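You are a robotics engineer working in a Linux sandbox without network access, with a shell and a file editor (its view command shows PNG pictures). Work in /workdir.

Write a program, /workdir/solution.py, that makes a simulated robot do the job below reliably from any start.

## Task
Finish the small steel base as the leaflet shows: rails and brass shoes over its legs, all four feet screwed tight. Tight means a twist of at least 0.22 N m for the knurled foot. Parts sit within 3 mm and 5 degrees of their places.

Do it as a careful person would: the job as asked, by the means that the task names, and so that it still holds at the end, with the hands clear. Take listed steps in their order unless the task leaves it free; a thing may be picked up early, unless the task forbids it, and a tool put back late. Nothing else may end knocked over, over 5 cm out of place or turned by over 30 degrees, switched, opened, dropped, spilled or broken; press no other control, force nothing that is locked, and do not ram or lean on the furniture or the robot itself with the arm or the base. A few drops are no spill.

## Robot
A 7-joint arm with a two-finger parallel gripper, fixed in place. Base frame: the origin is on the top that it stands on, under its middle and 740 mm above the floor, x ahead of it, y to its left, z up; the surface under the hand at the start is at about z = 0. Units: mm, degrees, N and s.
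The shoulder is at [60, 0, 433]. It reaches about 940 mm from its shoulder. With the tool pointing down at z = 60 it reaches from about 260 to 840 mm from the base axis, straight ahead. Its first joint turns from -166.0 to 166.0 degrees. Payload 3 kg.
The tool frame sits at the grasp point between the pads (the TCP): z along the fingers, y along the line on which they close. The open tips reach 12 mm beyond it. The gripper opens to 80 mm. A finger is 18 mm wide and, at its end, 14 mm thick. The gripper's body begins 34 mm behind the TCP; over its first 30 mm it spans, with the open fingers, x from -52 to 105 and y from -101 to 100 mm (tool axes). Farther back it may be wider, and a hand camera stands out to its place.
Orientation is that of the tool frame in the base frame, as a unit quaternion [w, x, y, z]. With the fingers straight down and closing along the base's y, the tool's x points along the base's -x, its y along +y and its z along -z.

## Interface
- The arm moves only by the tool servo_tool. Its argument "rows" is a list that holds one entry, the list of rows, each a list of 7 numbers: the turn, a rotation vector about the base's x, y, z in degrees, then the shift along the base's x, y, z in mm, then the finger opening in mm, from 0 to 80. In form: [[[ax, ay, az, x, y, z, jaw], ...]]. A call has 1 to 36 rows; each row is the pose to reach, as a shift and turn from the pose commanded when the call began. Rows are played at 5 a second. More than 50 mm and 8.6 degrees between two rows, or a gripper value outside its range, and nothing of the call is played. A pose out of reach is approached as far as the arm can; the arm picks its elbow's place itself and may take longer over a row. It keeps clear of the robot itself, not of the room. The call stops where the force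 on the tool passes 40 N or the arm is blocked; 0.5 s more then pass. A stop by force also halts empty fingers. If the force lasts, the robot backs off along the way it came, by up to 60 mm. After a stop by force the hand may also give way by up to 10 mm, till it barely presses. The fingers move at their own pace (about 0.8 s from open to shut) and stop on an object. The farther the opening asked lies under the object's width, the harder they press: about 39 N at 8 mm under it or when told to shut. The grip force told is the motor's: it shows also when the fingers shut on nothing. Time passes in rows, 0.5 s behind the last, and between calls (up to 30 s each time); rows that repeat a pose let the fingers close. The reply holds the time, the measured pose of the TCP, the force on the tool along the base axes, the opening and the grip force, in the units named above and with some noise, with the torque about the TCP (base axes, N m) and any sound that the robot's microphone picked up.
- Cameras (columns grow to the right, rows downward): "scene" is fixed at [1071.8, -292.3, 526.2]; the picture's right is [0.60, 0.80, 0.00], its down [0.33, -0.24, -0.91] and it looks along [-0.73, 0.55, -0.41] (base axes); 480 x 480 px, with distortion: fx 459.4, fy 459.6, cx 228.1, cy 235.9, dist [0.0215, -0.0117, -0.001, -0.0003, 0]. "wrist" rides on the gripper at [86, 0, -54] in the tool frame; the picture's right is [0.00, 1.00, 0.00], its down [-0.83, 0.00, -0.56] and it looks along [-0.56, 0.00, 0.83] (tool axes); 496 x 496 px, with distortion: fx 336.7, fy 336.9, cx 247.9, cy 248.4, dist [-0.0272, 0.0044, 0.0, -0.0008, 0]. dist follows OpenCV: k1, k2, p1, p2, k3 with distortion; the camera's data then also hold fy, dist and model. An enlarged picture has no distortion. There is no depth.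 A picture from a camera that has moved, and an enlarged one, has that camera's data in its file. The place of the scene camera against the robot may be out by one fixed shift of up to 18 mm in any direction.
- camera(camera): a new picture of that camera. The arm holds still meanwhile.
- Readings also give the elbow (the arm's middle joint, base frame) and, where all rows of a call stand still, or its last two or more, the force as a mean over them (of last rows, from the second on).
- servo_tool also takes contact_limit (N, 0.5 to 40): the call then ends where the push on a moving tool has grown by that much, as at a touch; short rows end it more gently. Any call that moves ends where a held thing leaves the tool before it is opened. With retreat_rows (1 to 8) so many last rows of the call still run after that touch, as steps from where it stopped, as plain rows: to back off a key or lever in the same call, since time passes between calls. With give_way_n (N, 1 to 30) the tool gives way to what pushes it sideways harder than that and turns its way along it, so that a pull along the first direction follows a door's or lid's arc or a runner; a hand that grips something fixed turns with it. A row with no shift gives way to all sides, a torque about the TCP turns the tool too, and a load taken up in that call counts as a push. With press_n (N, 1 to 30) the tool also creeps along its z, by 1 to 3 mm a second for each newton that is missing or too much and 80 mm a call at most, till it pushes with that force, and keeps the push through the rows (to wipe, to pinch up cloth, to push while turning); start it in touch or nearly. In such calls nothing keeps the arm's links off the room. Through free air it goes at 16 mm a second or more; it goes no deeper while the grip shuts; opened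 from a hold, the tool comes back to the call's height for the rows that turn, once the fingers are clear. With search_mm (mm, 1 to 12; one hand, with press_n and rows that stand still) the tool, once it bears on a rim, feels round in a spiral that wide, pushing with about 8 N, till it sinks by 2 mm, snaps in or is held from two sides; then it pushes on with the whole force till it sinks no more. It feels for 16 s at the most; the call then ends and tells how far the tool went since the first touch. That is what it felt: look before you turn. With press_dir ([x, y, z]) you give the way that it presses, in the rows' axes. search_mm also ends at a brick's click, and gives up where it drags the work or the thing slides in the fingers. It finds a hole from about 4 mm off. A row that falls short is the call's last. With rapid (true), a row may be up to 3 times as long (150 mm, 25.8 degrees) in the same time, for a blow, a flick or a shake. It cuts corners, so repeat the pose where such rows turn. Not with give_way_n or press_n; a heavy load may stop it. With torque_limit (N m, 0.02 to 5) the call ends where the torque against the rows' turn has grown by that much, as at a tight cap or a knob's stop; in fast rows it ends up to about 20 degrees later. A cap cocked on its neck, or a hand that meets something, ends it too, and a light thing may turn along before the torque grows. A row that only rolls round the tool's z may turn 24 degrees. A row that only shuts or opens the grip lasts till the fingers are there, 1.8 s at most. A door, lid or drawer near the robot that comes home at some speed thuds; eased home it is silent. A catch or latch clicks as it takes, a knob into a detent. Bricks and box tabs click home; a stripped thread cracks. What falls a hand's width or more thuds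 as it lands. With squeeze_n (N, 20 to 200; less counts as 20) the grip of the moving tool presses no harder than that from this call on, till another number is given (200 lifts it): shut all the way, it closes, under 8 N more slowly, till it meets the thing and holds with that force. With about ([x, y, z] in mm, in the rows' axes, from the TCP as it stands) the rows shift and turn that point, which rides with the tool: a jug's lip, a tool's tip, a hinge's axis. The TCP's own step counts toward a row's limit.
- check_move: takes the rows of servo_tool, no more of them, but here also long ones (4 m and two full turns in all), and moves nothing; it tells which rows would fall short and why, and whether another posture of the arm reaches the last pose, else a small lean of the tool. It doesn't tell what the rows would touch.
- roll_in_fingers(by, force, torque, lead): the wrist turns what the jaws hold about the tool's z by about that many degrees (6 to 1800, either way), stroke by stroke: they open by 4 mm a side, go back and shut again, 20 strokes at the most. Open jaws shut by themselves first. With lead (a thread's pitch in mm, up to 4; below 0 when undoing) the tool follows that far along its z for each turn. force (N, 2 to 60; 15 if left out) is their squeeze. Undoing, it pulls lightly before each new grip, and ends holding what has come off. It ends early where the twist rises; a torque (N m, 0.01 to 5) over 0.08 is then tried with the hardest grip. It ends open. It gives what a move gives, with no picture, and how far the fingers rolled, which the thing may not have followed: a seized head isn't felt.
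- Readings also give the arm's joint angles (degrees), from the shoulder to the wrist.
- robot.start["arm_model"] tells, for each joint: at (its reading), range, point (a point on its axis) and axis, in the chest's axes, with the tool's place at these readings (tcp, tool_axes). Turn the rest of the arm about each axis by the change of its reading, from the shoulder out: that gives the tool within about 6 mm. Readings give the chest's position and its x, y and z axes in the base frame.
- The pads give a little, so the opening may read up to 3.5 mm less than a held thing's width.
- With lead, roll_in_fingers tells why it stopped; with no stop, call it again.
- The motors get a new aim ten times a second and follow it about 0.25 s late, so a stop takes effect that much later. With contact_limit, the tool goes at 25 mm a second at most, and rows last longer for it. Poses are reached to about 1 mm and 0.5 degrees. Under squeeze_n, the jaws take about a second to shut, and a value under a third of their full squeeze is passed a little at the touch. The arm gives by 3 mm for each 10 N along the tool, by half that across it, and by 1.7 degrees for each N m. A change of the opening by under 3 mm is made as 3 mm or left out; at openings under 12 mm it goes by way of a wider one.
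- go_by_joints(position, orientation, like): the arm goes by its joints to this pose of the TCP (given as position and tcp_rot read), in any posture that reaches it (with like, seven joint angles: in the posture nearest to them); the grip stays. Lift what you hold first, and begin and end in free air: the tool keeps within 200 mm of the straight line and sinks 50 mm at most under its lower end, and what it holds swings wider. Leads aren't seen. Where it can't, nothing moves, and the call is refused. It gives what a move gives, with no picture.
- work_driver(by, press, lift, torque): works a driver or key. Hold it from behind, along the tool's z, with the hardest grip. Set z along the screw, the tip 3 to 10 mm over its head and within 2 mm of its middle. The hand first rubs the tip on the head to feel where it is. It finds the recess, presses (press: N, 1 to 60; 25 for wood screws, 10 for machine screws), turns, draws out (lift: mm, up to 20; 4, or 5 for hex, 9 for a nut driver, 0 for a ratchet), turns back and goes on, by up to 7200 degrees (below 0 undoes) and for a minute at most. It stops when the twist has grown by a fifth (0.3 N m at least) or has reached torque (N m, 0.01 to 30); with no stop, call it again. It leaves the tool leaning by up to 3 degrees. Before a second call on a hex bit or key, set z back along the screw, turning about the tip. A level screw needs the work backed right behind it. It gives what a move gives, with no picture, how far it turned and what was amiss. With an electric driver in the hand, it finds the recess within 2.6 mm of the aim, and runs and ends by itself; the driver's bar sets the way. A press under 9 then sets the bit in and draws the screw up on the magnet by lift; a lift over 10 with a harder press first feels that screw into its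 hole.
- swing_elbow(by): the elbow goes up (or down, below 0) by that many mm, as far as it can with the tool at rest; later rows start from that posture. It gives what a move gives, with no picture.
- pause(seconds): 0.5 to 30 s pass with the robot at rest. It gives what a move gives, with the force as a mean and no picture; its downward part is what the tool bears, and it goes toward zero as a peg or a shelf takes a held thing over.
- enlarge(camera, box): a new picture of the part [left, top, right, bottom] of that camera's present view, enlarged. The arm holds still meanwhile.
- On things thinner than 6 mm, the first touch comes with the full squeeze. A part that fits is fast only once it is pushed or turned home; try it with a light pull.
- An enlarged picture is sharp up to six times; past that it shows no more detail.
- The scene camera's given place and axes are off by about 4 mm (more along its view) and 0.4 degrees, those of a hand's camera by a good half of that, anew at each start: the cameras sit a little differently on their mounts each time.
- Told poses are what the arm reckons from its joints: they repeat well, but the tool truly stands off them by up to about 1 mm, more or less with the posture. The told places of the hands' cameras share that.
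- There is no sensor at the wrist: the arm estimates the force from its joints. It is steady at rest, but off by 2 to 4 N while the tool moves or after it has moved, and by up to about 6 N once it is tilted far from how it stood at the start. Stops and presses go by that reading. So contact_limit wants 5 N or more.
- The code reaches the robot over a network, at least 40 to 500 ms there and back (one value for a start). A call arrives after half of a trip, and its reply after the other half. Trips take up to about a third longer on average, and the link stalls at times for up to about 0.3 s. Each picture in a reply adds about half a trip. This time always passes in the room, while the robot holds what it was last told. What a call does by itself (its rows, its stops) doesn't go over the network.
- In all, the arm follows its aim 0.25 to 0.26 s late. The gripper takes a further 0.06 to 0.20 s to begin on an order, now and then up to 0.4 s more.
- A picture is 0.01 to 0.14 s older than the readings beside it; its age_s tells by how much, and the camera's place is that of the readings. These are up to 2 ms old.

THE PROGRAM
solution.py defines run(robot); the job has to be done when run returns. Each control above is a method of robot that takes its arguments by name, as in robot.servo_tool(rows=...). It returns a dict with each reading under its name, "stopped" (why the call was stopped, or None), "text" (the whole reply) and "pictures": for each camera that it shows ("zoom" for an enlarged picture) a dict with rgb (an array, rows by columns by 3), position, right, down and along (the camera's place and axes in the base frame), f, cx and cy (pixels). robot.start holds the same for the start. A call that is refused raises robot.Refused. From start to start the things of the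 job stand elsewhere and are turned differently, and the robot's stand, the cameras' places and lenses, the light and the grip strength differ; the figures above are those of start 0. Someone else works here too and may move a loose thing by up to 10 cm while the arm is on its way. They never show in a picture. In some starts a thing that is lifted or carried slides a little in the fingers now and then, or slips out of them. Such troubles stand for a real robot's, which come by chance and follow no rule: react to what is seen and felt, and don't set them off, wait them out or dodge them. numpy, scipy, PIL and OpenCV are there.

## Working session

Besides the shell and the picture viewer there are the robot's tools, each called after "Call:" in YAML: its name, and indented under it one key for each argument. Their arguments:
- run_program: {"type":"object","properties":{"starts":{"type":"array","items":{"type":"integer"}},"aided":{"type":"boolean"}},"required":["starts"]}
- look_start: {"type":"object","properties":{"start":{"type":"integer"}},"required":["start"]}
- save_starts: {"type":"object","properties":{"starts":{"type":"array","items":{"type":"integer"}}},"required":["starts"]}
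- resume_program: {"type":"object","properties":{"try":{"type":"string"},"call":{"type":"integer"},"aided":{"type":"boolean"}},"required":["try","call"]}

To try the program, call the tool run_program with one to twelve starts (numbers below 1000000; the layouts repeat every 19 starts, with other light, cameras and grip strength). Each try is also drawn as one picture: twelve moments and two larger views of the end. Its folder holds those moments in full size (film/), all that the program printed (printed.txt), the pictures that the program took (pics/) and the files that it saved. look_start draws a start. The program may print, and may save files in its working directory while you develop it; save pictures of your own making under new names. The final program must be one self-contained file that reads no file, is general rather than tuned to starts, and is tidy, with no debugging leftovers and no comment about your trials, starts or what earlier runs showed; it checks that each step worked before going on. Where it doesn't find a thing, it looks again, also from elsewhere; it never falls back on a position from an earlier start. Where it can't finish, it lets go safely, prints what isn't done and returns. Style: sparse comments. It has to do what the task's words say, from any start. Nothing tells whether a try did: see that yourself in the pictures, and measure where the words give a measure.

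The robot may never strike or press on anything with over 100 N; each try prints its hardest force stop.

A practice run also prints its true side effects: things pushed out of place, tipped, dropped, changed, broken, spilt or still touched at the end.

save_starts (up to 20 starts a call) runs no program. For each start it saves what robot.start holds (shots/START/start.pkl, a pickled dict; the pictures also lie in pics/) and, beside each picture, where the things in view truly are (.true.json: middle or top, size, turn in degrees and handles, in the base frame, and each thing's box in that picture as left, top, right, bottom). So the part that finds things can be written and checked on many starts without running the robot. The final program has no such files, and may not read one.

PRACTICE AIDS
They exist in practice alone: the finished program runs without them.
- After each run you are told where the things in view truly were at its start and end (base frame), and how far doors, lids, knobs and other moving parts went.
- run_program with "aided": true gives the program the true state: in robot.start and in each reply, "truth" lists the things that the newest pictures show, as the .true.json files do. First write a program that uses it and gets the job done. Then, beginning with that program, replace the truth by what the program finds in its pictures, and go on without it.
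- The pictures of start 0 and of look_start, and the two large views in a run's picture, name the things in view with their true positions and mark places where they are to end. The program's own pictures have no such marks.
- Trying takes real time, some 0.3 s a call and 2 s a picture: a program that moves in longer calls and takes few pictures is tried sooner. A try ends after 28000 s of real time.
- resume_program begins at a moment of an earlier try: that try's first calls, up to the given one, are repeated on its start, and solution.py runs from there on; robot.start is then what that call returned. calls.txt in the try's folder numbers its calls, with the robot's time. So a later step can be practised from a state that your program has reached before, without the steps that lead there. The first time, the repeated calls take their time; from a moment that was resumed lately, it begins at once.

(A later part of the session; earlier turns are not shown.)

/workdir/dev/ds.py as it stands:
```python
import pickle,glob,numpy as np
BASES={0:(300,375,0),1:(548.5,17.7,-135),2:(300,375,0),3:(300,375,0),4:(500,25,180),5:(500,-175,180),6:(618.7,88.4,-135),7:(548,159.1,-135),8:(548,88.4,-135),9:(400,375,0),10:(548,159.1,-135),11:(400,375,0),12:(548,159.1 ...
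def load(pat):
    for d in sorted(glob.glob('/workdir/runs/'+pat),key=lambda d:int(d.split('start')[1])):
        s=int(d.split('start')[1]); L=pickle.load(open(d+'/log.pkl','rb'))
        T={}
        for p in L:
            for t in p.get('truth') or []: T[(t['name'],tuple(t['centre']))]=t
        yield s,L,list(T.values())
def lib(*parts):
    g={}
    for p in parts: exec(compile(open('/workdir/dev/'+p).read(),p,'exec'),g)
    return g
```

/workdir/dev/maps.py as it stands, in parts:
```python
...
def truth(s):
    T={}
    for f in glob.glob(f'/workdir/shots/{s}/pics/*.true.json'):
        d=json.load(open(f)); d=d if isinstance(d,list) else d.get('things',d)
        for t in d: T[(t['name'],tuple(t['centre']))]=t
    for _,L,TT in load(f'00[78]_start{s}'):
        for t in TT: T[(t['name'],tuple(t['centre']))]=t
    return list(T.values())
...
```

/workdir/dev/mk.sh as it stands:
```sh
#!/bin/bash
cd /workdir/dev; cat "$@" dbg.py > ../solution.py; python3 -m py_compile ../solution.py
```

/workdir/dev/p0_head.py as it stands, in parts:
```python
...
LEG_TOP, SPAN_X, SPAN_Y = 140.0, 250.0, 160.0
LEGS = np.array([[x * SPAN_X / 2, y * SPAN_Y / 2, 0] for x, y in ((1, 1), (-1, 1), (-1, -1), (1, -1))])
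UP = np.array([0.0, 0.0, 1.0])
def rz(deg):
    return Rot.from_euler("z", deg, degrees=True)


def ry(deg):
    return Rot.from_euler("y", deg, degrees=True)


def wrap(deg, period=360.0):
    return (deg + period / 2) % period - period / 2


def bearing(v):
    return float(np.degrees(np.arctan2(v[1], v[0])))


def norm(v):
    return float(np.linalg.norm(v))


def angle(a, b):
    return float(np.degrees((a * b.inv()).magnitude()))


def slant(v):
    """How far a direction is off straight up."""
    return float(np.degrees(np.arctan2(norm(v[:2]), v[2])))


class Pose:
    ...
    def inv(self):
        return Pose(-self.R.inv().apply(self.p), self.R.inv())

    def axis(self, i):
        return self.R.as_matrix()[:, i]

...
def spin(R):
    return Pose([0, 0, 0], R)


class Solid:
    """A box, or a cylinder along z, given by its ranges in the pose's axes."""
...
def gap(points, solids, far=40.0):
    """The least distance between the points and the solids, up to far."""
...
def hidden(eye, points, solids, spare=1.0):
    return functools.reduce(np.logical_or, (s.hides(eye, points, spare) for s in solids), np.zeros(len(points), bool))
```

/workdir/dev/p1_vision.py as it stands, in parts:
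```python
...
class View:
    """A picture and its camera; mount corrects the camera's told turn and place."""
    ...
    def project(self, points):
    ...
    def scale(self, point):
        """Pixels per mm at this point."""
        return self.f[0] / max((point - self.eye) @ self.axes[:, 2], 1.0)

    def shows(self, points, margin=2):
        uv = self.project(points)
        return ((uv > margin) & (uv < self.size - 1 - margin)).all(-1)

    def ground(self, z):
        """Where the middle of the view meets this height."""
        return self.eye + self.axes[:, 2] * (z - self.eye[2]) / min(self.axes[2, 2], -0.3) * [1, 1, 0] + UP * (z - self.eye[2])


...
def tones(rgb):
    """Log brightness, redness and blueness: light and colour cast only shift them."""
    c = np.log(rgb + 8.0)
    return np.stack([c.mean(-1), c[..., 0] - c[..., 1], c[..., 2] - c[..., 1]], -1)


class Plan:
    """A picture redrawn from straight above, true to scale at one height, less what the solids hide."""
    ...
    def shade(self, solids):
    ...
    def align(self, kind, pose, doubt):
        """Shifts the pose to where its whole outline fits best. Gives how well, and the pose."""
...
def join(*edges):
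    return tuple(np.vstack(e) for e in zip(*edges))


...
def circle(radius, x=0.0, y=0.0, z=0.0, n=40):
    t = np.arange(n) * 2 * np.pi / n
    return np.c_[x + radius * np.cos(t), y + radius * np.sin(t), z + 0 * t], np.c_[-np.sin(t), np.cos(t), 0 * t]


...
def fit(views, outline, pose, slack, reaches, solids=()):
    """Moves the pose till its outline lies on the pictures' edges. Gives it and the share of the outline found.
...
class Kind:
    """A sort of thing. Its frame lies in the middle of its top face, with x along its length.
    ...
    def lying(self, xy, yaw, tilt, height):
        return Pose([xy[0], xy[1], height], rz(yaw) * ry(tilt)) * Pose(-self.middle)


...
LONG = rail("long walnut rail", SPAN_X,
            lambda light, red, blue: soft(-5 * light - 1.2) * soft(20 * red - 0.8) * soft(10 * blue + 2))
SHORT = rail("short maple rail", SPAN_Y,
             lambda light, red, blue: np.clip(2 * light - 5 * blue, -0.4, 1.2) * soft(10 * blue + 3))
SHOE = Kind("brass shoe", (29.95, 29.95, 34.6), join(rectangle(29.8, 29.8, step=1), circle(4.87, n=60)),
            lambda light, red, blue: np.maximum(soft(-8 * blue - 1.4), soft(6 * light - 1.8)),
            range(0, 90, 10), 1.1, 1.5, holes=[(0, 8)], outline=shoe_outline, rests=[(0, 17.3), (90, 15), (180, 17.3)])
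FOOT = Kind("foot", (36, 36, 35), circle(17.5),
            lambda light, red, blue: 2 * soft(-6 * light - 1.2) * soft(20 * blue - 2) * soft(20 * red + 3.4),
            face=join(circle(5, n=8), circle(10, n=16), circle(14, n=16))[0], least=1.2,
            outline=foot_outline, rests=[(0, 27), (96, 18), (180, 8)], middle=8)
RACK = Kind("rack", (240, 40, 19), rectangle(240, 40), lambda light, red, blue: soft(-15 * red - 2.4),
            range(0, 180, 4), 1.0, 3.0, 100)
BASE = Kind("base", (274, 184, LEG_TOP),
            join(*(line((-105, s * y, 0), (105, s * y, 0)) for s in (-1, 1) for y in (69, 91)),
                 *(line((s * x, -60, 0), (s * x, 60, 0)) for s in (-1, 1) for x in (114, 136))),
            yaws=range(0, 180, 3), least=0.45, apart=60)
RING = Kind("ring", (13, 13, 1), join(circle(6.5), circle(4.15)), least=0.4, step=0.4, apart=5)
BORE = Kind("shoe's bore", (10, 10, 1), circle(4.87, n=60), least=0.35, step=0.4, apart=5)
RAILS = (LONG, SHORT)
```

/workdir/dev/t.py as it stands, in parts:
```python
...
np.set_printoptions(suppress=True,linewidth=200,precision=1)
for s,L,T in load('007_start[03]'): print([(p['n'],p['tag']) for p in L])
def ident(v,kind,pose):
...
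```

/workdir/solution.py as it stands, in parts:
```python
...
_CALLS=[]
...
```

```bash
cd /workdir/dev; sed -i "s/print(\[(p\['n'\],p\['tag'\]) for p in L\])/print([p['tag'] for p in L])/" t.py; python3 t.py
```

```text
['wide', 'long walnut rail', 'long walnut rail', 'short maple rail', 'short maple rail', 'brass leg shoe', 'brass leg shoe', 'brass leg shoe', 'brass leg shoe', 'knurled foot', 'knurled foot', 'knurled foot', 'knurled foot', 'wide', 'wide']
['wide', 'long walnut rail', 'long walnut rail', 'short maple rail', 'short maple rail', 'brass leg shoe', 'brass leg shoe', 'brass leg shoe', 'brass leg shoe', 'knurled foot', 'knurled foot', 'knurled foot', 'knurled foot', 'wide', 'wide']
7 180 [(0.99, 0.78, 180), (0.88, 0.85, 0), (0.65, 0.29, 96), (0.63, 0.28, 96)] [ 0.5  2.5 -0.3] 177 0.21
7 180 [(0.99, 0.67, 180), (0.64, 0.59, 0), (0.6, 0.39, 96), (0.46, 0.4, 96)] [0.1 0.6 0.1] 179 0.2
8 6 [(0.99, 0.75, 0), (0.55, 0.37, 96), (0.54, 0.41, 96), (0.39, 0.33, 180)] [-1.2 -0.2 -3.6] 2 0.19
8 6 [(0.98, 0.75, 0), (0.52, 0.35, 96), (0.46, 0.34, 96), (0.36, 0.27, 180)] [-0.9 -0.7 -2.5] 4 0.19
13 96 [(0.96, 0.58, 96), (0.6, 0.31, 0), (0.49, 0.42, 96), (0.48, 0.19, 180)] [ 1.6 -0.1  2.2] 97 0.18
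13 96 [(0.73, 0.3, 96), (0.62, 0.29, 96), (0.6, 0.29, 0), (0.47, 0.25, 180)] [-19.  -14.    0.1] 94 0.17
16 96 [(0.97, 0.58, 96), (0.67, 0.45, 96), (0.58, 0.3, 0), (0.57, 0.23, 180)] [ 0.4 -1.1  2.3] 96 0.18
16 96 [(0.85, 0.55, 96), (0.7, 0.31, 96), (0.46, 0.24, 0), (0.45, 0.16, 180)] [ 0.5 -1.6  1.5] 94 0.16
17 96 [(0.94, 0.56, 96), (0.78, 0.33, 96), (0.72, 0.33, 180), (0.54, 0.51, 0)] [0.4 0.  1.9] 95 0.2
17 96 [(0.97, 0.5, 96), (0.72, 0.34, 96), (0.56, 0.32, 0), (0.47, 0.2, 180)] [ 1.4 -0.4  1.8] 96 0.2
4 shoe [(1.0, 0.64, 0), (1.0, 0.59, 0), (0.86, 0.56, 180), (0.85, 0.49, 180), (0.7, 0.54, 90), (0.69, 0.54, 90)] [-0.6  0.7 -0.4] 0
4 shoe [(0.99, 0.62, 0), (0.99, 0.56, 0), (0.83, 0.53, 180), (0.82, 0.47, 180), (0.74, 0.49, 90), (0.64, 0.53, 90)] [-0.5  0.6 -0.8] 0
4 foot [(1.0, 0.82, 0), (0.5, 0.29, 96), (0.47, 0.28, 180), (0.36, 0.28, 96)] [-0.2  0.2 -0.2] 1
4 foot [(1.0, 0.86, 0), (0.66, 0.43, 96), (0.59, 0.3, 180), (0.57, 0.44, 96)] [ 0.  -0.  -0.1] 1
9 shoe [(1.0, 0.72, 0), (1.0, 0.65, 0), (0.81, 0.59, 180), (0.78, 0.52, 90), (0.78, 0.67, 180), (0.72, 0.52, 90)] [-1.1  1.2 -2.5] 1
9 shoe [(1.0, 0.77, 0), (1.0, 0.68, 0), (0.82, 0.58, 180), (0.81, 0.71, 180), (0.68, 0.62, 90), (0.64, 0.54, 90)] [-1.   0.8 -0.9] 0
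9 foot [(1.0, 0.86, 0), (0.64, 0.59, 96), (0.63, 0.62, 96), (0.32, 0.28, 180)] [-0.7  0.6 -0.2] 2
9 foot [(0.99, 0.85, 0), (0.63, 0.61, 96), (0.57, 0.54, 96), (0.31, 0.28, 180)] [-1.   0.8 -0.2] 2
9 foot [(1.0, 0.58, 0), (0.54, 0.48, 96), (0.41, 0.44, 96), (0.31, 0.23, 180)] [-0.6  0.9 -0.9] 0
empty [(0.32, 0.1, 96), (0.24, 0.12, 0), (0.19, 0.11, 96), (0.16, 0.06, 180)]
empty [(0.3, 0.16, 90), (0.26, 0.14, 90), (0.23, 0.12, 0), (0.23, 0.12, 180), (0.22, 0.11, 0), (0.22, 0.13, 180)]
```

```bash
cd /workdir/dev; cat > p2_arm.py <<'E'
# ---------------------------------------------------------------- moving

class Trouble(Exception):
    """A step didn't work."""


def tool(yaw, tilt=0.0):
    """Fingers down with the camera looking towards yaw; tilt swings the fingers away from there, the camera up."""
    return rz(yaw) * ry(180 + tilt)


def fingers(jaw, pose=Pose([0, 0, 0])):
    return [Solid(x, (s * jaw / 2, s * (jaw / 2 + thick)), z, pose)
            for s in (-1, 1) for x, thick, z in ((9.5, 14, (-6, 12)), (10.5, 19, (-20, -6)), (11, 26, (-37, -20)))]


@functools.lru_cache
def finger_skin(jaw):
    return np.vstack([s.skin(6) for s in fingers(jaw)])


PALM = np.vstack([s.skin(14) for s in (
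    Solid(23, 102, (-60, -34)), Solid(30, 101, (-103, -60)), Solid((-52, -30), 17, (-98, -56)),
    Solid((30, 75), 22, (-90, -56)), Solid((75, 108), 22, (-90, -46)), Solid(25, 90, (-160, -103)),
    Solid(47, 47, (-260, -103), is_round=True))])
WRIST = 62 * Rot.random(80, random_state=0).apply(UP)


def blend(a, b, t):
    return Pose(a.p + t * (b.p - a.p), Rot.from_rotvec(t * (b.R * a.R.inv()).as_rotvec()) * a.R)


def steps(path, mm, deg):
    """Poses along path(0..1), easing in and out, no farther apart than given."""
    n = 1
    while True:
        t = np.linspace(0, 1, n + 1)
        poses = [path(s) for s in t - 0.6 * np.sin(2 * np.pi * t) / (2 * np.pi)]
        worst = max(max(norm(a.p - b.p) / mm, angle(a.R, b.R) / deg) for a, b in zip(poses, poses[1:]))
        if worst <= 1:
            return poses[1:]
        n = max(n + 1, int(n * worst))


def straight(*poses, mm=40.0, deg=8.0):
    return [p for a, b in zip(poses, poses[1:]) for p in steps(functools.partial(blend, a, b), mm, deg)]


class Arm:
    """goal is the pose last commanded, at the one last measured."""

    def __init__(self, robot):
        self.robot = robot
        self.read(robot.start)
        self.goal, self.jaw = self.at, 80.0
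        self.shoulder = np.array(robot.start["chest position"]) + robot.start["arm_model"]["point"][1]
        self.camera = self.at.inv() * View(robot.start["pictures"]["wrist"]).pose

    def read(self, reply):
        w, x, y, z = reply["tcp_rot"]
        self.at, self.opening = Pose(reply["position"], Rot.from_quat([x, y, z, w])), reply["opening"]
        return reply["stopped"] if "stopped" in reply else None

    def rows(self, poses):
        return [[[*map(float, (p.R * self.goal.R.inv()).as_rotvec(degrees=True)), *map(float, p.p - self.goal.p),
                  float(self.jaw)] for p in poses]]

    def play(self, poses, jaw=None, may_stop=False, **options):
        """Runs the poses. Gives why they were stopped, or None."""
        self.jaw = self.jaw if jaw is None else jaw
        for i in range(0, len(poses), 36):
            path = [self.goal, *poses[i:i + 36]]
            stopped = self.read(self.robot.servo_tool(rows=self.rows(path[1:]), **options))
            self.goal = path[-1]
            if stopped and "row's line" in stopped:
                passed = (blend(a, b, t) for a, b in zip(path, path[1:]) for t in np.linspace(0, 1, 9))
                self.goal = min(passed, key=lambda p: norm(p.p - self.at.p) + angle(p.R, self.at.R))
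            if (stopped and "row's line" not in stopped) or norm(self.at.p - self.goal.p) > 7:
                self.goal, stopped = self.at, stopped or "it fell short"
            if stopped and not may_stop:
                raise Trouble("the arm was stopped: " + stopped.split(";")[0])
            if stopped:
                return stopped
        return None

    def move(self, *poses, mm=40.0, deg=8.0, rest=0, **options):
        return self.play(straight(self.goal, *poses, mm=mm, deg=deg) + [poses[-1]] * rest, **options)

    def feel(self, *poses, limit=6.0):
        """Goes slowly till something is touched. Tells whether it was."""
        stopped = self.move(*poses, mm=4.0, deg=2.0, rest=1, may_stop=True, contact_limit=limit)
        if stopped and "as much as was asked" not in stopped:
            raise Trouble("the arm was stopped: " + stopped.split(";")[0])
        return bool(stopped)

    def grip(self, jaw):
        self.play([self.goal] * 4, jaw=jaw)

    def trim(self):
        """At rest in free air: takes in part of what lies between the commanded and the measured pose."""
        self.goal = Pose(blend(self.goal, self.at, 0.45).p, blend(self.goal, self.at, 0.3).R)

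    def polar(self, pose):
        """Radius, bearing and height about the shoulder, then the hand's roll and lean against that bearing."""
        d = pose.p - self.shoulder
        local = rz(-bearing(d)) * pose.R * ry(180)
        q = local.as_quat()
        roll = wrap(np.degrees(2 * np.arctan2(q[2], q[3])) - 45) + 45
        return np.r_[norm(d[:2]), bearing(d), pose.p[2], roll, (local * rz(-roll)).as_rotvec()]

    def unpolar(self, v):
        return Pose(self.shoulder * [1, 1, 0] + rz(v[1]).apply([v[0], 0, v[2]]),
                    rz(v[1]) * Rot.from_rotvec(v[4:]) * rz(v[3]) * ry(180))

    def arc(self, *poses, mm=45.0):
        """Round the robot rather than through it, and the way round that the wrist can roll."""
        marks = [self.polar(p) for p in poses]
        return [p for a, b in zip(marks, marks[1:]) for p in steps(lambda t: self.unpolar(a + t * (b - a)), mm, 8.0)]

    def above(self, pose, radius=330.0, height=305.0):
        """The place at cruising height from which the hand comes down to this pose."""
        v = self.polar(pose)
        v[0], v[2] = np.clip(v[0], radius, 760), max(v[2], height)
        return self.unpolar(v)

    def wrist(self, pose):
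        back = pose.p - 207 * pose.axis(2)
        inward = np.cross(pose.axis(2), np.cross(back - self.shoulder, UP))
        return back + 88 * inward / norm(inward)

    def spare(self, pose):
        """About how many mm the pose lies inside the arm's reach."""
        distance = norm(self.wrist(pose) - self.shoulder)
        return min(distance - 240, 717 - distance, 3 * (148 - abs(self.polar(pose)[3] - 45)))

    def can_follow(self, poses):
        poses = [poses[i] for i in sorted(set(np.linspace(0, len(poses) - 1, 36).astype(int)))]
        try:
            return "would fall short" not in self.robot.check_move(rows=self.rows(poses))["text"]
        except self.robot.Refused:
            return False


class Eyes:
    def __init__(self, arm):
        self.arm, self.robot, self.mount = arm, arm.robot, np.zeros(6)
        self.lens = self.robot.start["pictures"]["wrist"]

    def expected(self, pose):
        """The view that the hand's camera has from this pose of the tool."""
        camera = pose * self.arm.camera
        right, down, along = camera.R.as_matrix().T
        picture = dict(self.lens, position=camera.p, right=right, down=down, along=along)
        return View(picture, self.mount, fingers(self.arm.opening, pose))

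    def taken(self, picture):
        return View(picture, self.mount, fingers(self.arm.opening, self.arm.at))

    def wide(self):
        return self.taken(self.robot.camera(camera="wrist")["pictures"]["wrist"])

    def zoom(self, points, margin):
        """An enlarged view of these points and that many mm about them."""
        view, points = self.expected(self.arm.at), np.atleast_2d(points)
        uv = np.clip(view.project(points), 0, view.size)
        half = np.ptp(uv, axis=0).max() / 2 + margin * view.scale(points.mean(0))
        if half > 0.4 * view.size:
            return self.wide()
        half = int(max(half, view.size / 12 + 1))
        u, v = np.clip((uv.min(0) + uv.max(0)) / 2, half, view.size - half).astype(int).tolist()
        reply = self.robot.enlarge(camera="wrist", box=[u - half, v - half, u + half, v + half])
        return self.taken(reply["pictures"]["zoom"])

    def post(self, point, yaw, tilt, distance, slope, side=0.0):
        """The tool's pose with the camera that far from the point, looking at it slope degrees off the vertical."""
        eye = point + (rz(yaw) * ry(-slope)).apply([0, side, distance])
        return Pose(eye - tool(yaw, tilt).apply(self.arm.camera.p), tool(yaw, tilt))

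    def hole(self, kind, point, doubt):
        """Finds a round hole near the point. Gives its place and the view, or None."""
        view = self.zoom(point, doubt + 10)
        for pose in Plan(view, point, doubt + 8, kind.step).peaks(kind)[:3]:
            pose, share = fit([view], kind.outline, pose, (2, 2, 0, 0, 0, 0), (1.0, 0.6, 0.4))
            note('hole', kind.name, round(share, 2), (pose.p - point).round(1))  # DBG
            if share > 0.6:
                return pose.p, view
        return None

    def calibrate(self, ring, go):
        """Looks at one leg's ring from all round to learn how the camera truly sits on the hand."""
        ahead, sights = bearing(ring - self.arm.shoulder), []
        for yaw, *rest in ((180, 34, 330, 0, 0), (180, 0, 130, 15, 0), (90, 0, 130, 45, 0), (90, 0, 230, 12, 80),
                           (0, 0, 130, 15, -45), (0, -15, 150, 50, 0), (0, 25, 130, 0, 0), (-85, 0, 130, 15, 0),
                           (-85, 0, 130, 50, 40)):
            pose = self.post(ring, ahead + yaw, *rest)
            if self.arm.spare(pose) > 0:
                go(pose)
                found = self.hole(RING, ring, 10)
                if found:
                    sights.append((found[1].picture, found[1].project(found[0])))
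        if len(sights) < 6:
            raise Trouble("the leg's ring wasn't seen often enough to check the camera")

        def misses(x):
            views = [View(picture, x[:6]) for picture, _ in sights]
            off = [(v.project(x[6:]) - uv) / v.scale(x[6:]) for v, (_, uv) in zip(views, sights)]
            return np.r_[np.ravel(off) / 0.12, x[:3] / 0.4, x[3:6] / 2.5, (x[8] - LEG_TOP) / 1.0]

        self.mount = least_squares(misses, np.r_[np.zeros(6), ring], loss="soft_l1").x[:6]
        note('calib', len(sights), self.mount)  # DBG


E
cat > p3_room.py <<'E'
# ---------------------------------------------------------------- what is where

STAND = [Solid((-190, 150), (-125, 217), (60, 100)), Solid(125, 125, (0, 60), is_round=True),
         Solid((-187, -133), (143, 197), (100, 1200), is_round=True), Solid((-100, 135), 85, (100, 520))]
SLOTS = {LONG: [Pose([0, s * SPAN_Y / 2, -46]) for s in (-1, 1)],
         SHORT: [Pose([s * SPAN_X / 2, 0, -32], rz(90)) for s in (-1, 1)],
         SHOE: [Pose(leg + 2.6 * UP) for leg in LEGS],
         FOOT: [Pose(leg + 22.6 * UP) for leg in LEGS]}


class Part:
    def __init__(self, kind, pose):
        self.kind, self.pose = kind, pose

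    @property
    def middle(self):
        return self.pose(self.kind.middle)

    @property
    def lean(self):
        return slant(self.pose.axis(2))

    def solids(self):
        length, width, height = self.kind.size
        if self.kind is FOOT:
            return [Solid(r, r, z, self.pose, True) for r, z in ((18, (-14, 0)), (8.5, (-20, -14)), (4, (-35, -20)))]
        if self.kind is BASE:
            return [Solid(length / 2, width / 2, (-height, 23 - height), self.pose)] + [
                Solid(r, r, z, self.pose * Pose(leg)) for leg in LEGS for r, z in ((19, (-68, -60)), (12, (-height, 0)))]
        return [Solid(length / 2, width / 2, (-height, 0), self.pose)]

    def skin(self, step=9.0):
        return np.vstack([s.skin(step) for s in self.solids()])

    def overlaps(self, solids):
        return gap(np.vstack([self.skin(), self.middle]), solids) < -4


class Room:
    """The base (its pose lies amid the tops of its legs), the filled slots, the loose parts and the bare table."""
    CELL, CORNER = 5.0, np.array([-550.0, -900.0])

    def __init__(self, eyes):
        self.eyes, self.base, self.rack = eyes, None, None
        self.filled, self.loose, self.table = set(), [], np.zeros((361, 361), bool)

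    def open_slots(self, kind):
        return [i for i in range(len(SLOTS[kind])) if (kind, i) not in self.filled]

    def slot(self, kind, i):
        return self.base * SLOTS[kind][i]

    def parts(self, kind):
        return [p for p in self.loose if p.kind is kind]

    def missing(self, kind):
        return len(self.open_slots(kind)) - len(self.parts(kind))

    def solids(self, *without):
        parts = [Part(kind, pose) for kind, pose in ((BASE, self.base), (RACK, self.rack)) if pose]
        parts += [Part(kind, self.slot(kind, i)) for kind, i in self.filled]
        return STAND + [s for p in parts + self.loose if p not in without for s in p.solids()]

    def cells(self, points):
        return np.clip(np.rint((points[..., :2] - self.CORNER) / self.CELL), 0, len(self.table) - 1).astype(np.int32)

    def elbow_room(self, solids=()):
        """A function that tells how far points lie from anything but bare table."""
        bare = cv2.morphologyEx(self.table.astype(np.uint8), cv2.MORPH_CLOSE, np.ones((5, 5), np.uint8))
        for solid in solids:
            cv2.fillConvexPoly(bare, cv2.convexHull(self.cells(solid.skin(1e4 if not solid.is_round else 8))), 0)
        distance = cv2.distanceTransform(bare, cv2.DIST_L2, 5) * self.CELL
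        return lambda points: distance.T[tuple(np.moveaxis(self.cells(points), -1, 0))]

    def locate(self, part, view, doubt=3.0):
        """Refits a part that lies about where it was. Tells how much of its outline was found."""
        flat = part.kind is not FOOT and min(part.lean % 90, -part.lean % 90) < 0.1
        turns = np.abs(part.pose.R.inv().apply(UP)) * 3 if flat else (3, 3, 3 * (part.kind is not FOOT))
        shifts = doubt - (doubt - 0.7) * np.abs(part.pose.R.inv().apply(UP))
        pose, share = fit([view], part.kind.outline, part.pose, (*shifts, *turns), (doubt, 1.5, 0.8, 0.5), self.solids(part))
        note('locate', part.kind.name, round(share, 2), (pose.p - part.pose.p).round(1))  # DBG
        if share > 0.7:
            part.pose = pose
        return share

    def identify(self, kind, pose, *without):
        """Takes a closer look at what may be a part, and finds how it lies. Gives the part or None."""
        solids, guess = self.solids(*without), Part(kind, pose)
        if kind in RAILS:
            view = self.eyes.zoom(guess.skin(1e4), 20)
            for slack in ((6, 4, 0.7, 0, 0, 3), (10, 8, 15, 6, 8, 3)):
                guess.pose, share = fit([view], kind.outline, pose, slack, (8, 4, 2, 1.2), solids)
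                note('identify', kind.name, round(share, 2), guess.middle.round(0))  # DBG
                if share > 0.74:
                    return guess
            return None
        view = self.eyes.zoom(guess.middle, 50)
        plan, ray, best = Plan(view, guess.middle, 55, 1.0, solids + view.fingers), guess.middle - view.eye, (0, None, 0)
        for tilt, height in kind.rests:
            at = view.eye + ray * (height - view.eye[2]) / ray[2]
            yaws = range(0, 360, 15) if 0 < tilt < 180 else range(0, 90, 10) if kind is SHOE else [0]
            aligned = sorted((plan.align(kind, kind.lying(at, yaw, tilt, height), 16) for yaw in yaws), key=lambda a: -a[0])
            for _, start in aligned[:3 if 0 < tilt < 180 else 1]:
                upward = np.abs(start.R.inv().apply(UP))
                turns = 4 * upward if kind is SHOE else (4, 4, 0)
                found, share = fit([view], kind.outline, start, (*(3 - 2 * upward), *turns), (2.5, 1.2, 0.7), solids)
                points = found(kind.outline(found.inv()(view.eye))[0])
                proof = (share - 0.65) * np.sum(~hidden(view.eye, points, solids + view.fingers))
                best = max(best, (proof, Part(kind, found), share), key=lambda b: b[0])
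        note('identify', kind.name, round(best[0]), round(best[2], 2), guess.middle.round(0), best[1] and round(best[1].lean))  # DBG
        return best[1] if best[0] > 13 and best[2] > 0.8 else None

    def scan(self, ease=1.0):
        """From high up: drops the parts that are gone and adds those that are new."""
        view = self.eyes.wide()
        centre = view.ground(0)
        near = Plan(view, centre, 330, 3, self.solids() + view.fingers)
        table = np.median(tones(near.rgb)[near.seen], axis=0)

        def peaks(kind, solids, ease=1.0):
            return Plan(view, centre + UP * kind.size[2], 520, kind.step, solids + view.fingers).peaks(kind, table, ease)

        if self.rack is None:
            self.rack = next(iter(peaks(RACK, self.solids(*self.loose))), None)
        for kind in filter(self.open_slots, SLOTS):
            found = peaks(kind, self.solids(*self.loose), ease)
            for part in self.parts(kind):
                skin = part.skin(30)
                in_sight = view.shows(skin, 10) & ~hidden(view.eye, skin, self.solids(*self.loose) + view.fingers)
                stays = part.lean < 15 and any(
                    norm((p.p - part.pose.p)[:2]) < 4 and (kind is FOOT or abs(wrap(p.yaw - part.pose.yaw, 90)) < 8)
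                    for p in found)
                if not stays and in_sight.mean() > 0.6:
                    again = self.identify(kind, part.pose, part)
                    self.loose.remove(part)
                    self.loose += [again] if again else []
            tries = 2 + 2 * self.missing(kind)
            for pose in found:
                guess = Part(kind, pose)
                known = [s for p in self.loose if p.kind is kind or p.kind not in RAILS for s in p.solids()]
                if tries and self.missing(kind) > 0 and not guess.overlaps(known + STAND):
                    tries -= 1
                    part = self.identify(kind, pose)
                    if part and not part.overlaps(known):
                        self.loose.append(part)
        whole = Plan(view, [*(self.CORNER + 900), 0], 900, self.CELL, view.fingers)
        light, red, blue = np.moveaxis(tones(whole.rgb) - table, -1, 0)
        wood = (np.abs(red) < 0.07) & (np.abs(blue + 0.03) < 0.1) & (light > -1.1) & (light < 0.4)
        self.table |= whole.seen & (wood | whole.shade(self.solids()))


E
cat > p4_plan.py <<'E'
# ---------------------------------------------------------------- planning

def first_best(options, judge):
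    """options are (cost, ...); judge adds a cost and what it worked out, or refuses with None."""
    best = None
    for cost, *option in sorted(options, key=lambda o: o[0]):
        if best and cost >= best[0]:
            break
        verdict = judge(*option)
        if verdict and (not best or cost + verdict[0] < best[0]):
            best = cost + verdict[0], verdict[1]
    return best


def depth(tilt):
    """How far the fingertips reach below the grasp point."""
    return 12 * np.cos(np.radians(tilt)) + 9.5 * abs(np.sin(np.radians(tilt)))


def approach(pose):
    """The way in to a grasp: from where it is last looked at, down, and then along the fingers."""
    near = pose + pose.axis(2) * -40
    return [Pose([*near.p[:2], pose.p[2] + 62], pose.R), near, pose]


class Grasp:
    """grip is the tool's pose in the part's frame; lifts are the moves, in the room's frame, that free the part."""

    def __init__(self, part, grip, jaw, lifts):
        self.part, self.grip, self.jaw, self.lifts = part, grip, jaw, lifts


class Planner:
    def __init__(self, arm, room):
        self.arm, self.room, self.refused = arm, room, []

    def clearance(self, poses, jaw, solids, held=None, own=()):
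        """The least room that the hand, and the points held in it, have along the poses."""
        least = 30.0
        for pose in poses:
            body = np.vstack([pose(PALM), self.arm.wrist(pose) + WRIST])
            least = min(least, body[:, 2].min(), gap(body, [*solids, *own], least),
                        gap(pose(finger_skin(round(jaw))), solids, least) + 3.5)
            if held is not None:
                least = min(least, gap(pose(held), solids, least) + 3.5)
            if least < 0:
                break
        return least

    def strain(self, poses, jaw, solids, own=()):
        """A cost for poses that are near the end of the reach or near other things; None where they can't be."""
        spare = min(map(self.arm.spare, poses))
        room = self.clearance(poses, jaw, solids, own=own) if spare > 0 else 0
        return max(25 - spare, 0) / 2 + 2 * max(11 - room, 0) if room > 4.5 else None

    def holds(self, part):
        """Ways to take the part: cost, tool pose, width between the pads, and whether it can be fitted so."""
        kind, pose = part.kind, part.pose
        if kind in RAILS:
            end = kind.size[0] / 2 - 28
            for turn, hole, tilt in itertools.product((0, 180), range(32, int(2 * end - 25), 6), (10, 0, 20, -10, 30, 40)):
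                grasp = pose * spin(rz(turn)) * Pose([end - hole, 0, depth(tilt) - 12.2], tool(180, tilt))
                cost = abs(tilt - 10) / 3 + abs(hole - 68) / 8 + max(abs(end - hole) - 60, 0) / 4
                yield cost, grasp, 44, 44 <= hole <= 80 and tilt >= 0
            return
        standing = abs(part.lean - 90) > 45
        first = pose.yaw if standing else bearing(pose.axis(2))
        for yaw, tilt in itertools.product(range(0, 360, 180 if not standing else 90 if kind is SHOE else 15),
                                           (0, 12, -12, 24, -24, 35, 45, 55)):
            point = part.middle + UP * (9.3 if kind is SHOE and standing else 3 if part.lean < 45 else 0)
            point[2] = max(point[2], depth(tilt) + 2.2)
            grasp = Pose(point, tool(first + yaw, tilt))
            askew = slant(-grasp.R.inv().apply(pose.axis(2)))
            yield abs(tilt) / 6 + askew / 4, grasp, int(kind.size[1] + 0.5), askew < 57

    def seat(self, kind, grip, jaw):
        """The best open slot for a part held so. Gives the cost, and the slot's number and the part's turn in it."""
        solids = self.room.solids(*self.room.loose)
        turns = range(0, 360, 180 if kind in RAILS else 90 if kind is SHOE else 30)

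        def judge(i, turn):
            pose = self.room.slot(kind, i) * spin(rz(turn)) * grip
            cost = self.strain([pose, pose + UP * 45, pose + UP * 100], jaw, solids)
            return cost is not None and (cost, (i, turn))

        return first_best([(abs(self.arm.polar(self.room.slot(kind, i) * spin(rz(turn)) * grip)[3] - 20) / 50, i, turn)
                           for i in self.room.open_slots(kind) for turn in turns], judge)

    def lifts(self, part, pose, width, solids):
        """How to get the part up and away; from under the robot's plate it has to go sideways first."""
        skin, bare = part.skin(), self.room.elbow_room()
        held, need = pose.inv()(skin), min(gap(skin, solids) + 2.5, 9)
        options = [(abs(rise - 90) / 100, [Pose(UP * rise)]) for rise in (90, 160, 40)]
        if gap(skin, STAND, 70) < 70:
            pitches = (0, 15, 25, 35) if part.kind in RAILS else (0,)
            for pitch, yaw, shift, rise in itertools.product(pitches, range(0, 360, 45), (20, 40, 60, 85, 110), (70, 140)):
                out = rz(part.pose.yaw + yaw).apply([1, 0, 0])
                if (not pitch or yaw % 180 == 0) and out @ (part.middle - self.arm.shoulder) > 0:
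                    heel = Pose(part.middle - out * part.kind.size[0] / 2)
                    free = heel * Pose(out * shift + UP * 10, Rot.from_rotvec(np.cross(out, UP) * pitch, degrees=True)) * heel.inv()
                    options.append((3 + shift / 15 + pitch / 12 + rise / 200, [Pose(UP * 8), free, free + UP * rise]))

        def judge(moves):
            marks = [pose] + [m * pose for m in moves]
            path = straight(*marks, mm=22)
            if min(map(self.arm.spare, marks)) < 0 or self.clearance(path, width, solids, held) < min(need, 4.5):
                return None
            low = np.vstack([p(held) for p in path])
            low = low[(low[:, 2] < 110) & (np.min([s.distance(low * [1, 1, 0]) for s in part.solids()], axis=0) > 22)]
            if len(moves) > 1 and bare(low).min(initial=99) < 10:
                return None
            onward = self.arm.arc(marks[-1], self.arm.above(marks[-1], 400 if part.kind is LONG else 330))
            room = self.clearance(path[len(path) // 3:] + onward, width, solids, held)
            return room > min(need, 4.5) and (max(min(need + 4, 13) - room, 0) / 2, moves)

        return first_best(options, judge)

    def grasp(self, part, to_fit=True, without=(), suits=None):
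        """The best grasp of a part, one that it can be fitted with if so asked. Gives the cost and the grasp."""
        solids, own = self.room.solids(part, *without), part.solids()

        def judge(pose, width, play):
            if any(norm(pose.p - p.p) < 12 and angle(pose.R, p.R) < 8 for p in self.refused):
                return None
            cost = self.strain(approach(pose)[::-1], width + play, solids, own)
            if cost is None:
                return None
            grip, first = part.pose.inv() * pose, approach(pose)[0]
            if self.clearance(self.arm.arc(self.arm.above(first), first), width + play, solids) < 4.5:
                return None
            seat = self.seat(part.kind, grip, width + 10) if to_fit else (0,)
            lifts = seat and self.lifts(part, pose, width, solids)
            if lifts and (suits is None or suits(grip)):
                return cost + seat[0] + lifts[0], Grasp(part, grip, width + play, lifts[1])
            return None

        options = [(cost + abs(self.arm.polar(pose)[3] - 20) / 50 + extra, pose, width, play)
                   for cost, pose, width, fits in self.holds(part) if fits or not to_fit
                   for extra, play in ((0, 14), (2, 9), (6, 5))]
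        return first_best(options, judge, patience=3)

    def berth(self, part, grip, lean, away_from=None, handy=True):
        """A tool pose that sets the held part down on bare table at that lean; if handy, ready to be fitted."""
        held, solids = grip.inv(), self.room.solids(part)
        tilt = min(range(-58, 59), key=lambda t: abs(slant(tool(0, t).apply(held.axis(2))) - lean) + abs(t) / 500)
        if abs(slant(tool(0, tilt).apply(held.axis(2))) - lean) > 5:
            return None
        room, need = self.room.elbow_room(solids), 14 if part.kind in RAILS else 42
        ticks = np.arange(-400, 401, 25)
        spots = part.middle * [1, 1, 0] + np.array([[x, y, 0] for x in ticks for y in ticks])
        spots = spots[np.abs(np.linalg.norm((spots - self.arm.shoulder)[:, :2], axis=1) - 530) < 200]
        if away_from:
            spots = spots[np.min([s.distance(spots) for s in away_from.solids()], axis=0) > 130]
        options, now = [], (part.pose * grip).R
        for yaw in range(0, 360, 15 if part.kind in RAILS else 45):
            there = Part(part.kind, spin(tool(yaw, tilt)) * held)
            skin = there.skin(20)
            origin = -np.r_[there.middle[:2], skin[:, 2].min()]
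            least = room(spots[:, None] + skin + origin).min(1)
            options += [(norm(spot - part.middle) + angle(tool(yaw, tilt), now) / 2 + 2 * max(need + 30 - free, 0),
                         Pose(spot + origin, tool(yaw, tilt))) for spot, free in zip(spots, least) if free > need]
        checks = 25
        for _, pose in sorted(options, key=lambda o: o[0]):
            if self.strain([pose, pose + UP * 60, pose + UP * 130], part.kind.size[1] + 14, solids) == 0:
                there = Part(part.kind, pose * held)
                if lean == TIPPING:
                    there.pose = part.kind.lying(there.middle, bearing(there.pose.axis(2)), *part.kind.rests[1])
                if not handy or self.grasp(there, without=[part]):
                    return pose
                checks -= 1
                if not checks:
                    break
        return None

    def drag(self, part):
        """For a rail that can't be gripped: where to press on it with the fingertips, and the shift to slide it by."""
        solids, skin = self.room.solids(part), part.skin(15)
        bare, need = self.room.elbow_room(), min(gap(skin, solids) - 1, 10)
        out = part.pose.axis(1) * np.sign(part.pose.axis(1) @ (part.middle - self.arm.shoulder))
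        presses = []
        for along, tilt in itertools.product((0, 20, -20, 45, -45, 70, -70), (0, 10, 18, 25, 32)):
            edge = 12 * np.sin(np.radians(tilt)) - 9 * np.cos(np.radians(tilt)) if tilt else 0
            point = part.pose([along, 0, 0]) - out * (edge + (11 if tilt else 0)) + UP * depth(tilt)
            for yaw in (180, 0) if not tilt else (180,):
                pose = Pose(point, tool(bearing(out) + yaw, tilt))
                if self.arm.spare(pose) > 0:
                    presses.append((abs(along) + tilt / 2 + max(15 - self.arm.spare(pose), 0), pose))
        presses = [pose for _, pose in sorted(presses, key=lambda p: p[0])[:8]]
        fallback = None
        for length, turn in itertools.product((30, 50, 70, 90, 115, 140), (0, 35, -35, 65, -65, 180)):
            shift = rz(turn).apply(-out) * length
            swept = np.vstack([skin + shift * t for t in (0.2, 0.4, 0.6, 0.8, 1.0, 1.15)])
            if gap(swept, solids) < need or bare(skin + shift).min() < min(bare(skin).min(), 15):
                continue
            pose = next((p for p in presses if self.strain([p + UP * 50, p, p + shift / 2, p + shift, p + shift + UP * 70],
                                                           50, solids) is not None), None)
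            if pose:
                after = self.grasp(Part(part.kind, part.pose + shift * 0.8), without=[part])
                if after and after[0] < 12:
                    return pose, shift
                fallback = (pose, shift) if after or turn == 0 else fallback
        return fallback


E
python3 - <<'E'
s=open('p4_plan.py').read()
s=s.replace('''def first_best(options, judge):
    """options are (cost, ...); judge adds a cost and what it worked out, or refuses with None."""
    best = None
    for cost, *option in sorted(options, key=lambda o: o[0]):
        if best and cost >= best[0]:
            break
        verdict = judge(*option)
        if verdict and (not best or cost + verdict[0] < best[0]):
            best = cost + verdict[0], verdict[1]
    return best
''','''TIPPING = 108


def cheapest(options, judge, enough=12):
    """options are (cost, ...); judge refuses one, or gives a further cost and its result. Gives both for the best."""
    best = None
    for cost, *option in sorted(options, key=lambda o: o[0]):
        if best and (cost >= best[0] - 1 or not enough):
            break
        verdict = judge(*option)
        enough -= bool(verdict)
        if verdict and (not best or cost + verdict[0] < best[0]):
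            best = cost + verdict[0], verdict[1]
    return best
''').replace('first_best(options, judge, patience=3)','cheapest(options, judge)').replace('first_best','cheapest')
open('p4_plan.py','w').write(s)
E
cat > p5_job.py <<'E'
# ---------------------------------------------------------------- the job

ENTRY = {LONG: 60.0, SHORT: 46.0, SHOE: 32.0, FOOT: 15.0}  # height over its slot at which a part meets the leg
THREAD, LEAD, TORQUE = 6.0, 1.25, 0.45


class Job:
    def __init__(self, robot):
        self.robot, self.arm = robot, Arm(robot)
        self.eyes = Eyes(self.arm)
        self.room = Room(self.eyes)
        self.planner = Planner(self.arm, self.room)
        self.held, self.grip, self.tight = None, None, set()
        scene = View(robot.start["pictures"]["scene"])
        self.bench, self.front = scene.ground(100) * [1, 1, 0], scene.eye

    def go(self, pose, jaw=None, rest=4):
        """Through free air: directly where that is near and clear, else by way of a cruising height."""
        arm, solids = self.arm, self.room.solids(self.held)
        held = self.held and Part(self.held.kind, self.grip.inv()).skin(14)
        height = 305 if not self.held or self.held.kind in RAILS else 215
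        routes = [(arm.above(arm.goal, radius, z), arm.above(pose, radius, z))
                  for z in (height, height + 60) for radius in (330, 400, 500)]
        near = norm((pose.p - arm.goal.p)[:2]) < 260 and angle(pose.R, arm.goal.R) < (15 if self.held else 120)
        width = arm.opening if self.held else max(arm.opening, jaw or 0)
        need = min(self.planner.clearance([arm.goal, pose], width, solids, held) - 1.5, 14)
        best = None
        for marks in [()] * near + routes:
            path = arm.arc(arm.goal, *marks, pose, mm=35.0 if self.held else 45.0)
            room = min(self.planner.clearance(path, width, solids, held), min(map(arm.spare, path)) + 30)
            best = max(best or (room, path), (room, path), key=lambda b: b[0])
            if room >= need:
                break
        if best[0] < min(need, 3):
            raise Trouble("no free way for the hand was found")
        arm.play(best[1] + [pose] * rest, jaw=jaw)
        if rest > 2:
            arm.trim()

    def overlook(self, point):
        v = self.arm.polar(Pose(point))
        point = self.arm.unpolar(np.r_[np.clip(v[0], 340, 680), np.clip(v[1], -115, 115), 0, 0, 0, 0, 0]).p
        self.go(self.eyes.post(point, bearing(point - self.arm.shoulder) + 180, 34, 780, 0), jaw=80)

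    def survey(self, *kinds):
        """Looks over the table from one place after another till all parts of these kinds are known."""
        spots = [(0, -130), (-250, -90), (250, -90), (0, -340), (0, 30), (-330, -330), (330, -330)]
        for n, (x, y) in enumerate(spots):
            self.overlook(self.room.base([x, y, 0]))
            self.room.scan(0.6 if n else 1.0)
            if not any(self.room.missing(kind) > 0 for kind in kinds):
                return

    def marks(self):
        """The legs whose tops show a round hole: its kind and its place in the base's frame."""
        return [(BORE, SLOTS[SHOE][i].p) if (SHOE, i) in self.room.filled else (RING, LEGS[i])
                for i in self.room.open_slots(FOOT)]

    def fix_base(self, pairs):
        """Takes the base's pose from points in its frame and where they were seen."""
        own, seen = (np.array(p) for p in zip(*pairs))
        R, a, b = self.room.base.R, own - own.mean(0), seen - seen.mean(0)
        if len(own) > 1:
            R = rz(np.degrees(np.arctan2(np.cross(a, b)[:, 2].sum(), (a * b)[:, :2].sum())))
        if np.abs(R.apply(a) - b)[:, :2].max() > 4:
            return False
        self.room.base = Pose(seen.mean(0) - R.apply(own.mean(0)), R)
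        return True

    def find_base(self):
        room, before = self.room, self.room.base
        kind, z = BASE, 22
        rails = [SLOTS[k][i] for k, i in room.filled if k is LONG]
        if rails:
            edges = join(*((slot(LONG.edges[0]), LONG.edges[1]) for slot in rails))
            kind, z = Kind("base", BASE.size, edges, yaws=before.yaw + np.arange(-45, 46, 3), least=0.3, apart=40), 94
        centre = self.bench if before is None else before.p
        for shift in ((0, 0), (-110, 0), (0, 150), (0, -150), (140, 0)):
            self.overlook(centre + rz(bearing(centre)).apply([*shift, 0]))
            view = self.eyes.wide()
            for pose in Plan(view, view.ground(z), 520, 2.0, STAND + view.fingers).peaks(kind)[:2]:
                backward = pose.axis(1) @ (self.front - pose.p) > 0 if before is None else pose.axis(0) @ before.axis(0) < 0
                room.base = Pose([*pose.p[:2], LEG_TOP], pose.R * rz(180 * backward))
                marks = [(k, p) for k, p in self.marks() if not hidden(view.eye, room.base(p)[None], view.fingers, 4)[0]]
                pairs = [(p, self.eyes.hole(k, room.base(p), 14)) for k, p in marks]
                pairs = [(p, found[0]) for p, found in pairs if found]
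                if len(pairs) >= min(3, len(self.marks())) and (not pairs or self.fix_base(pairs)):
                    return
                room.base = before
        raise Trouble("the base wasn't found")

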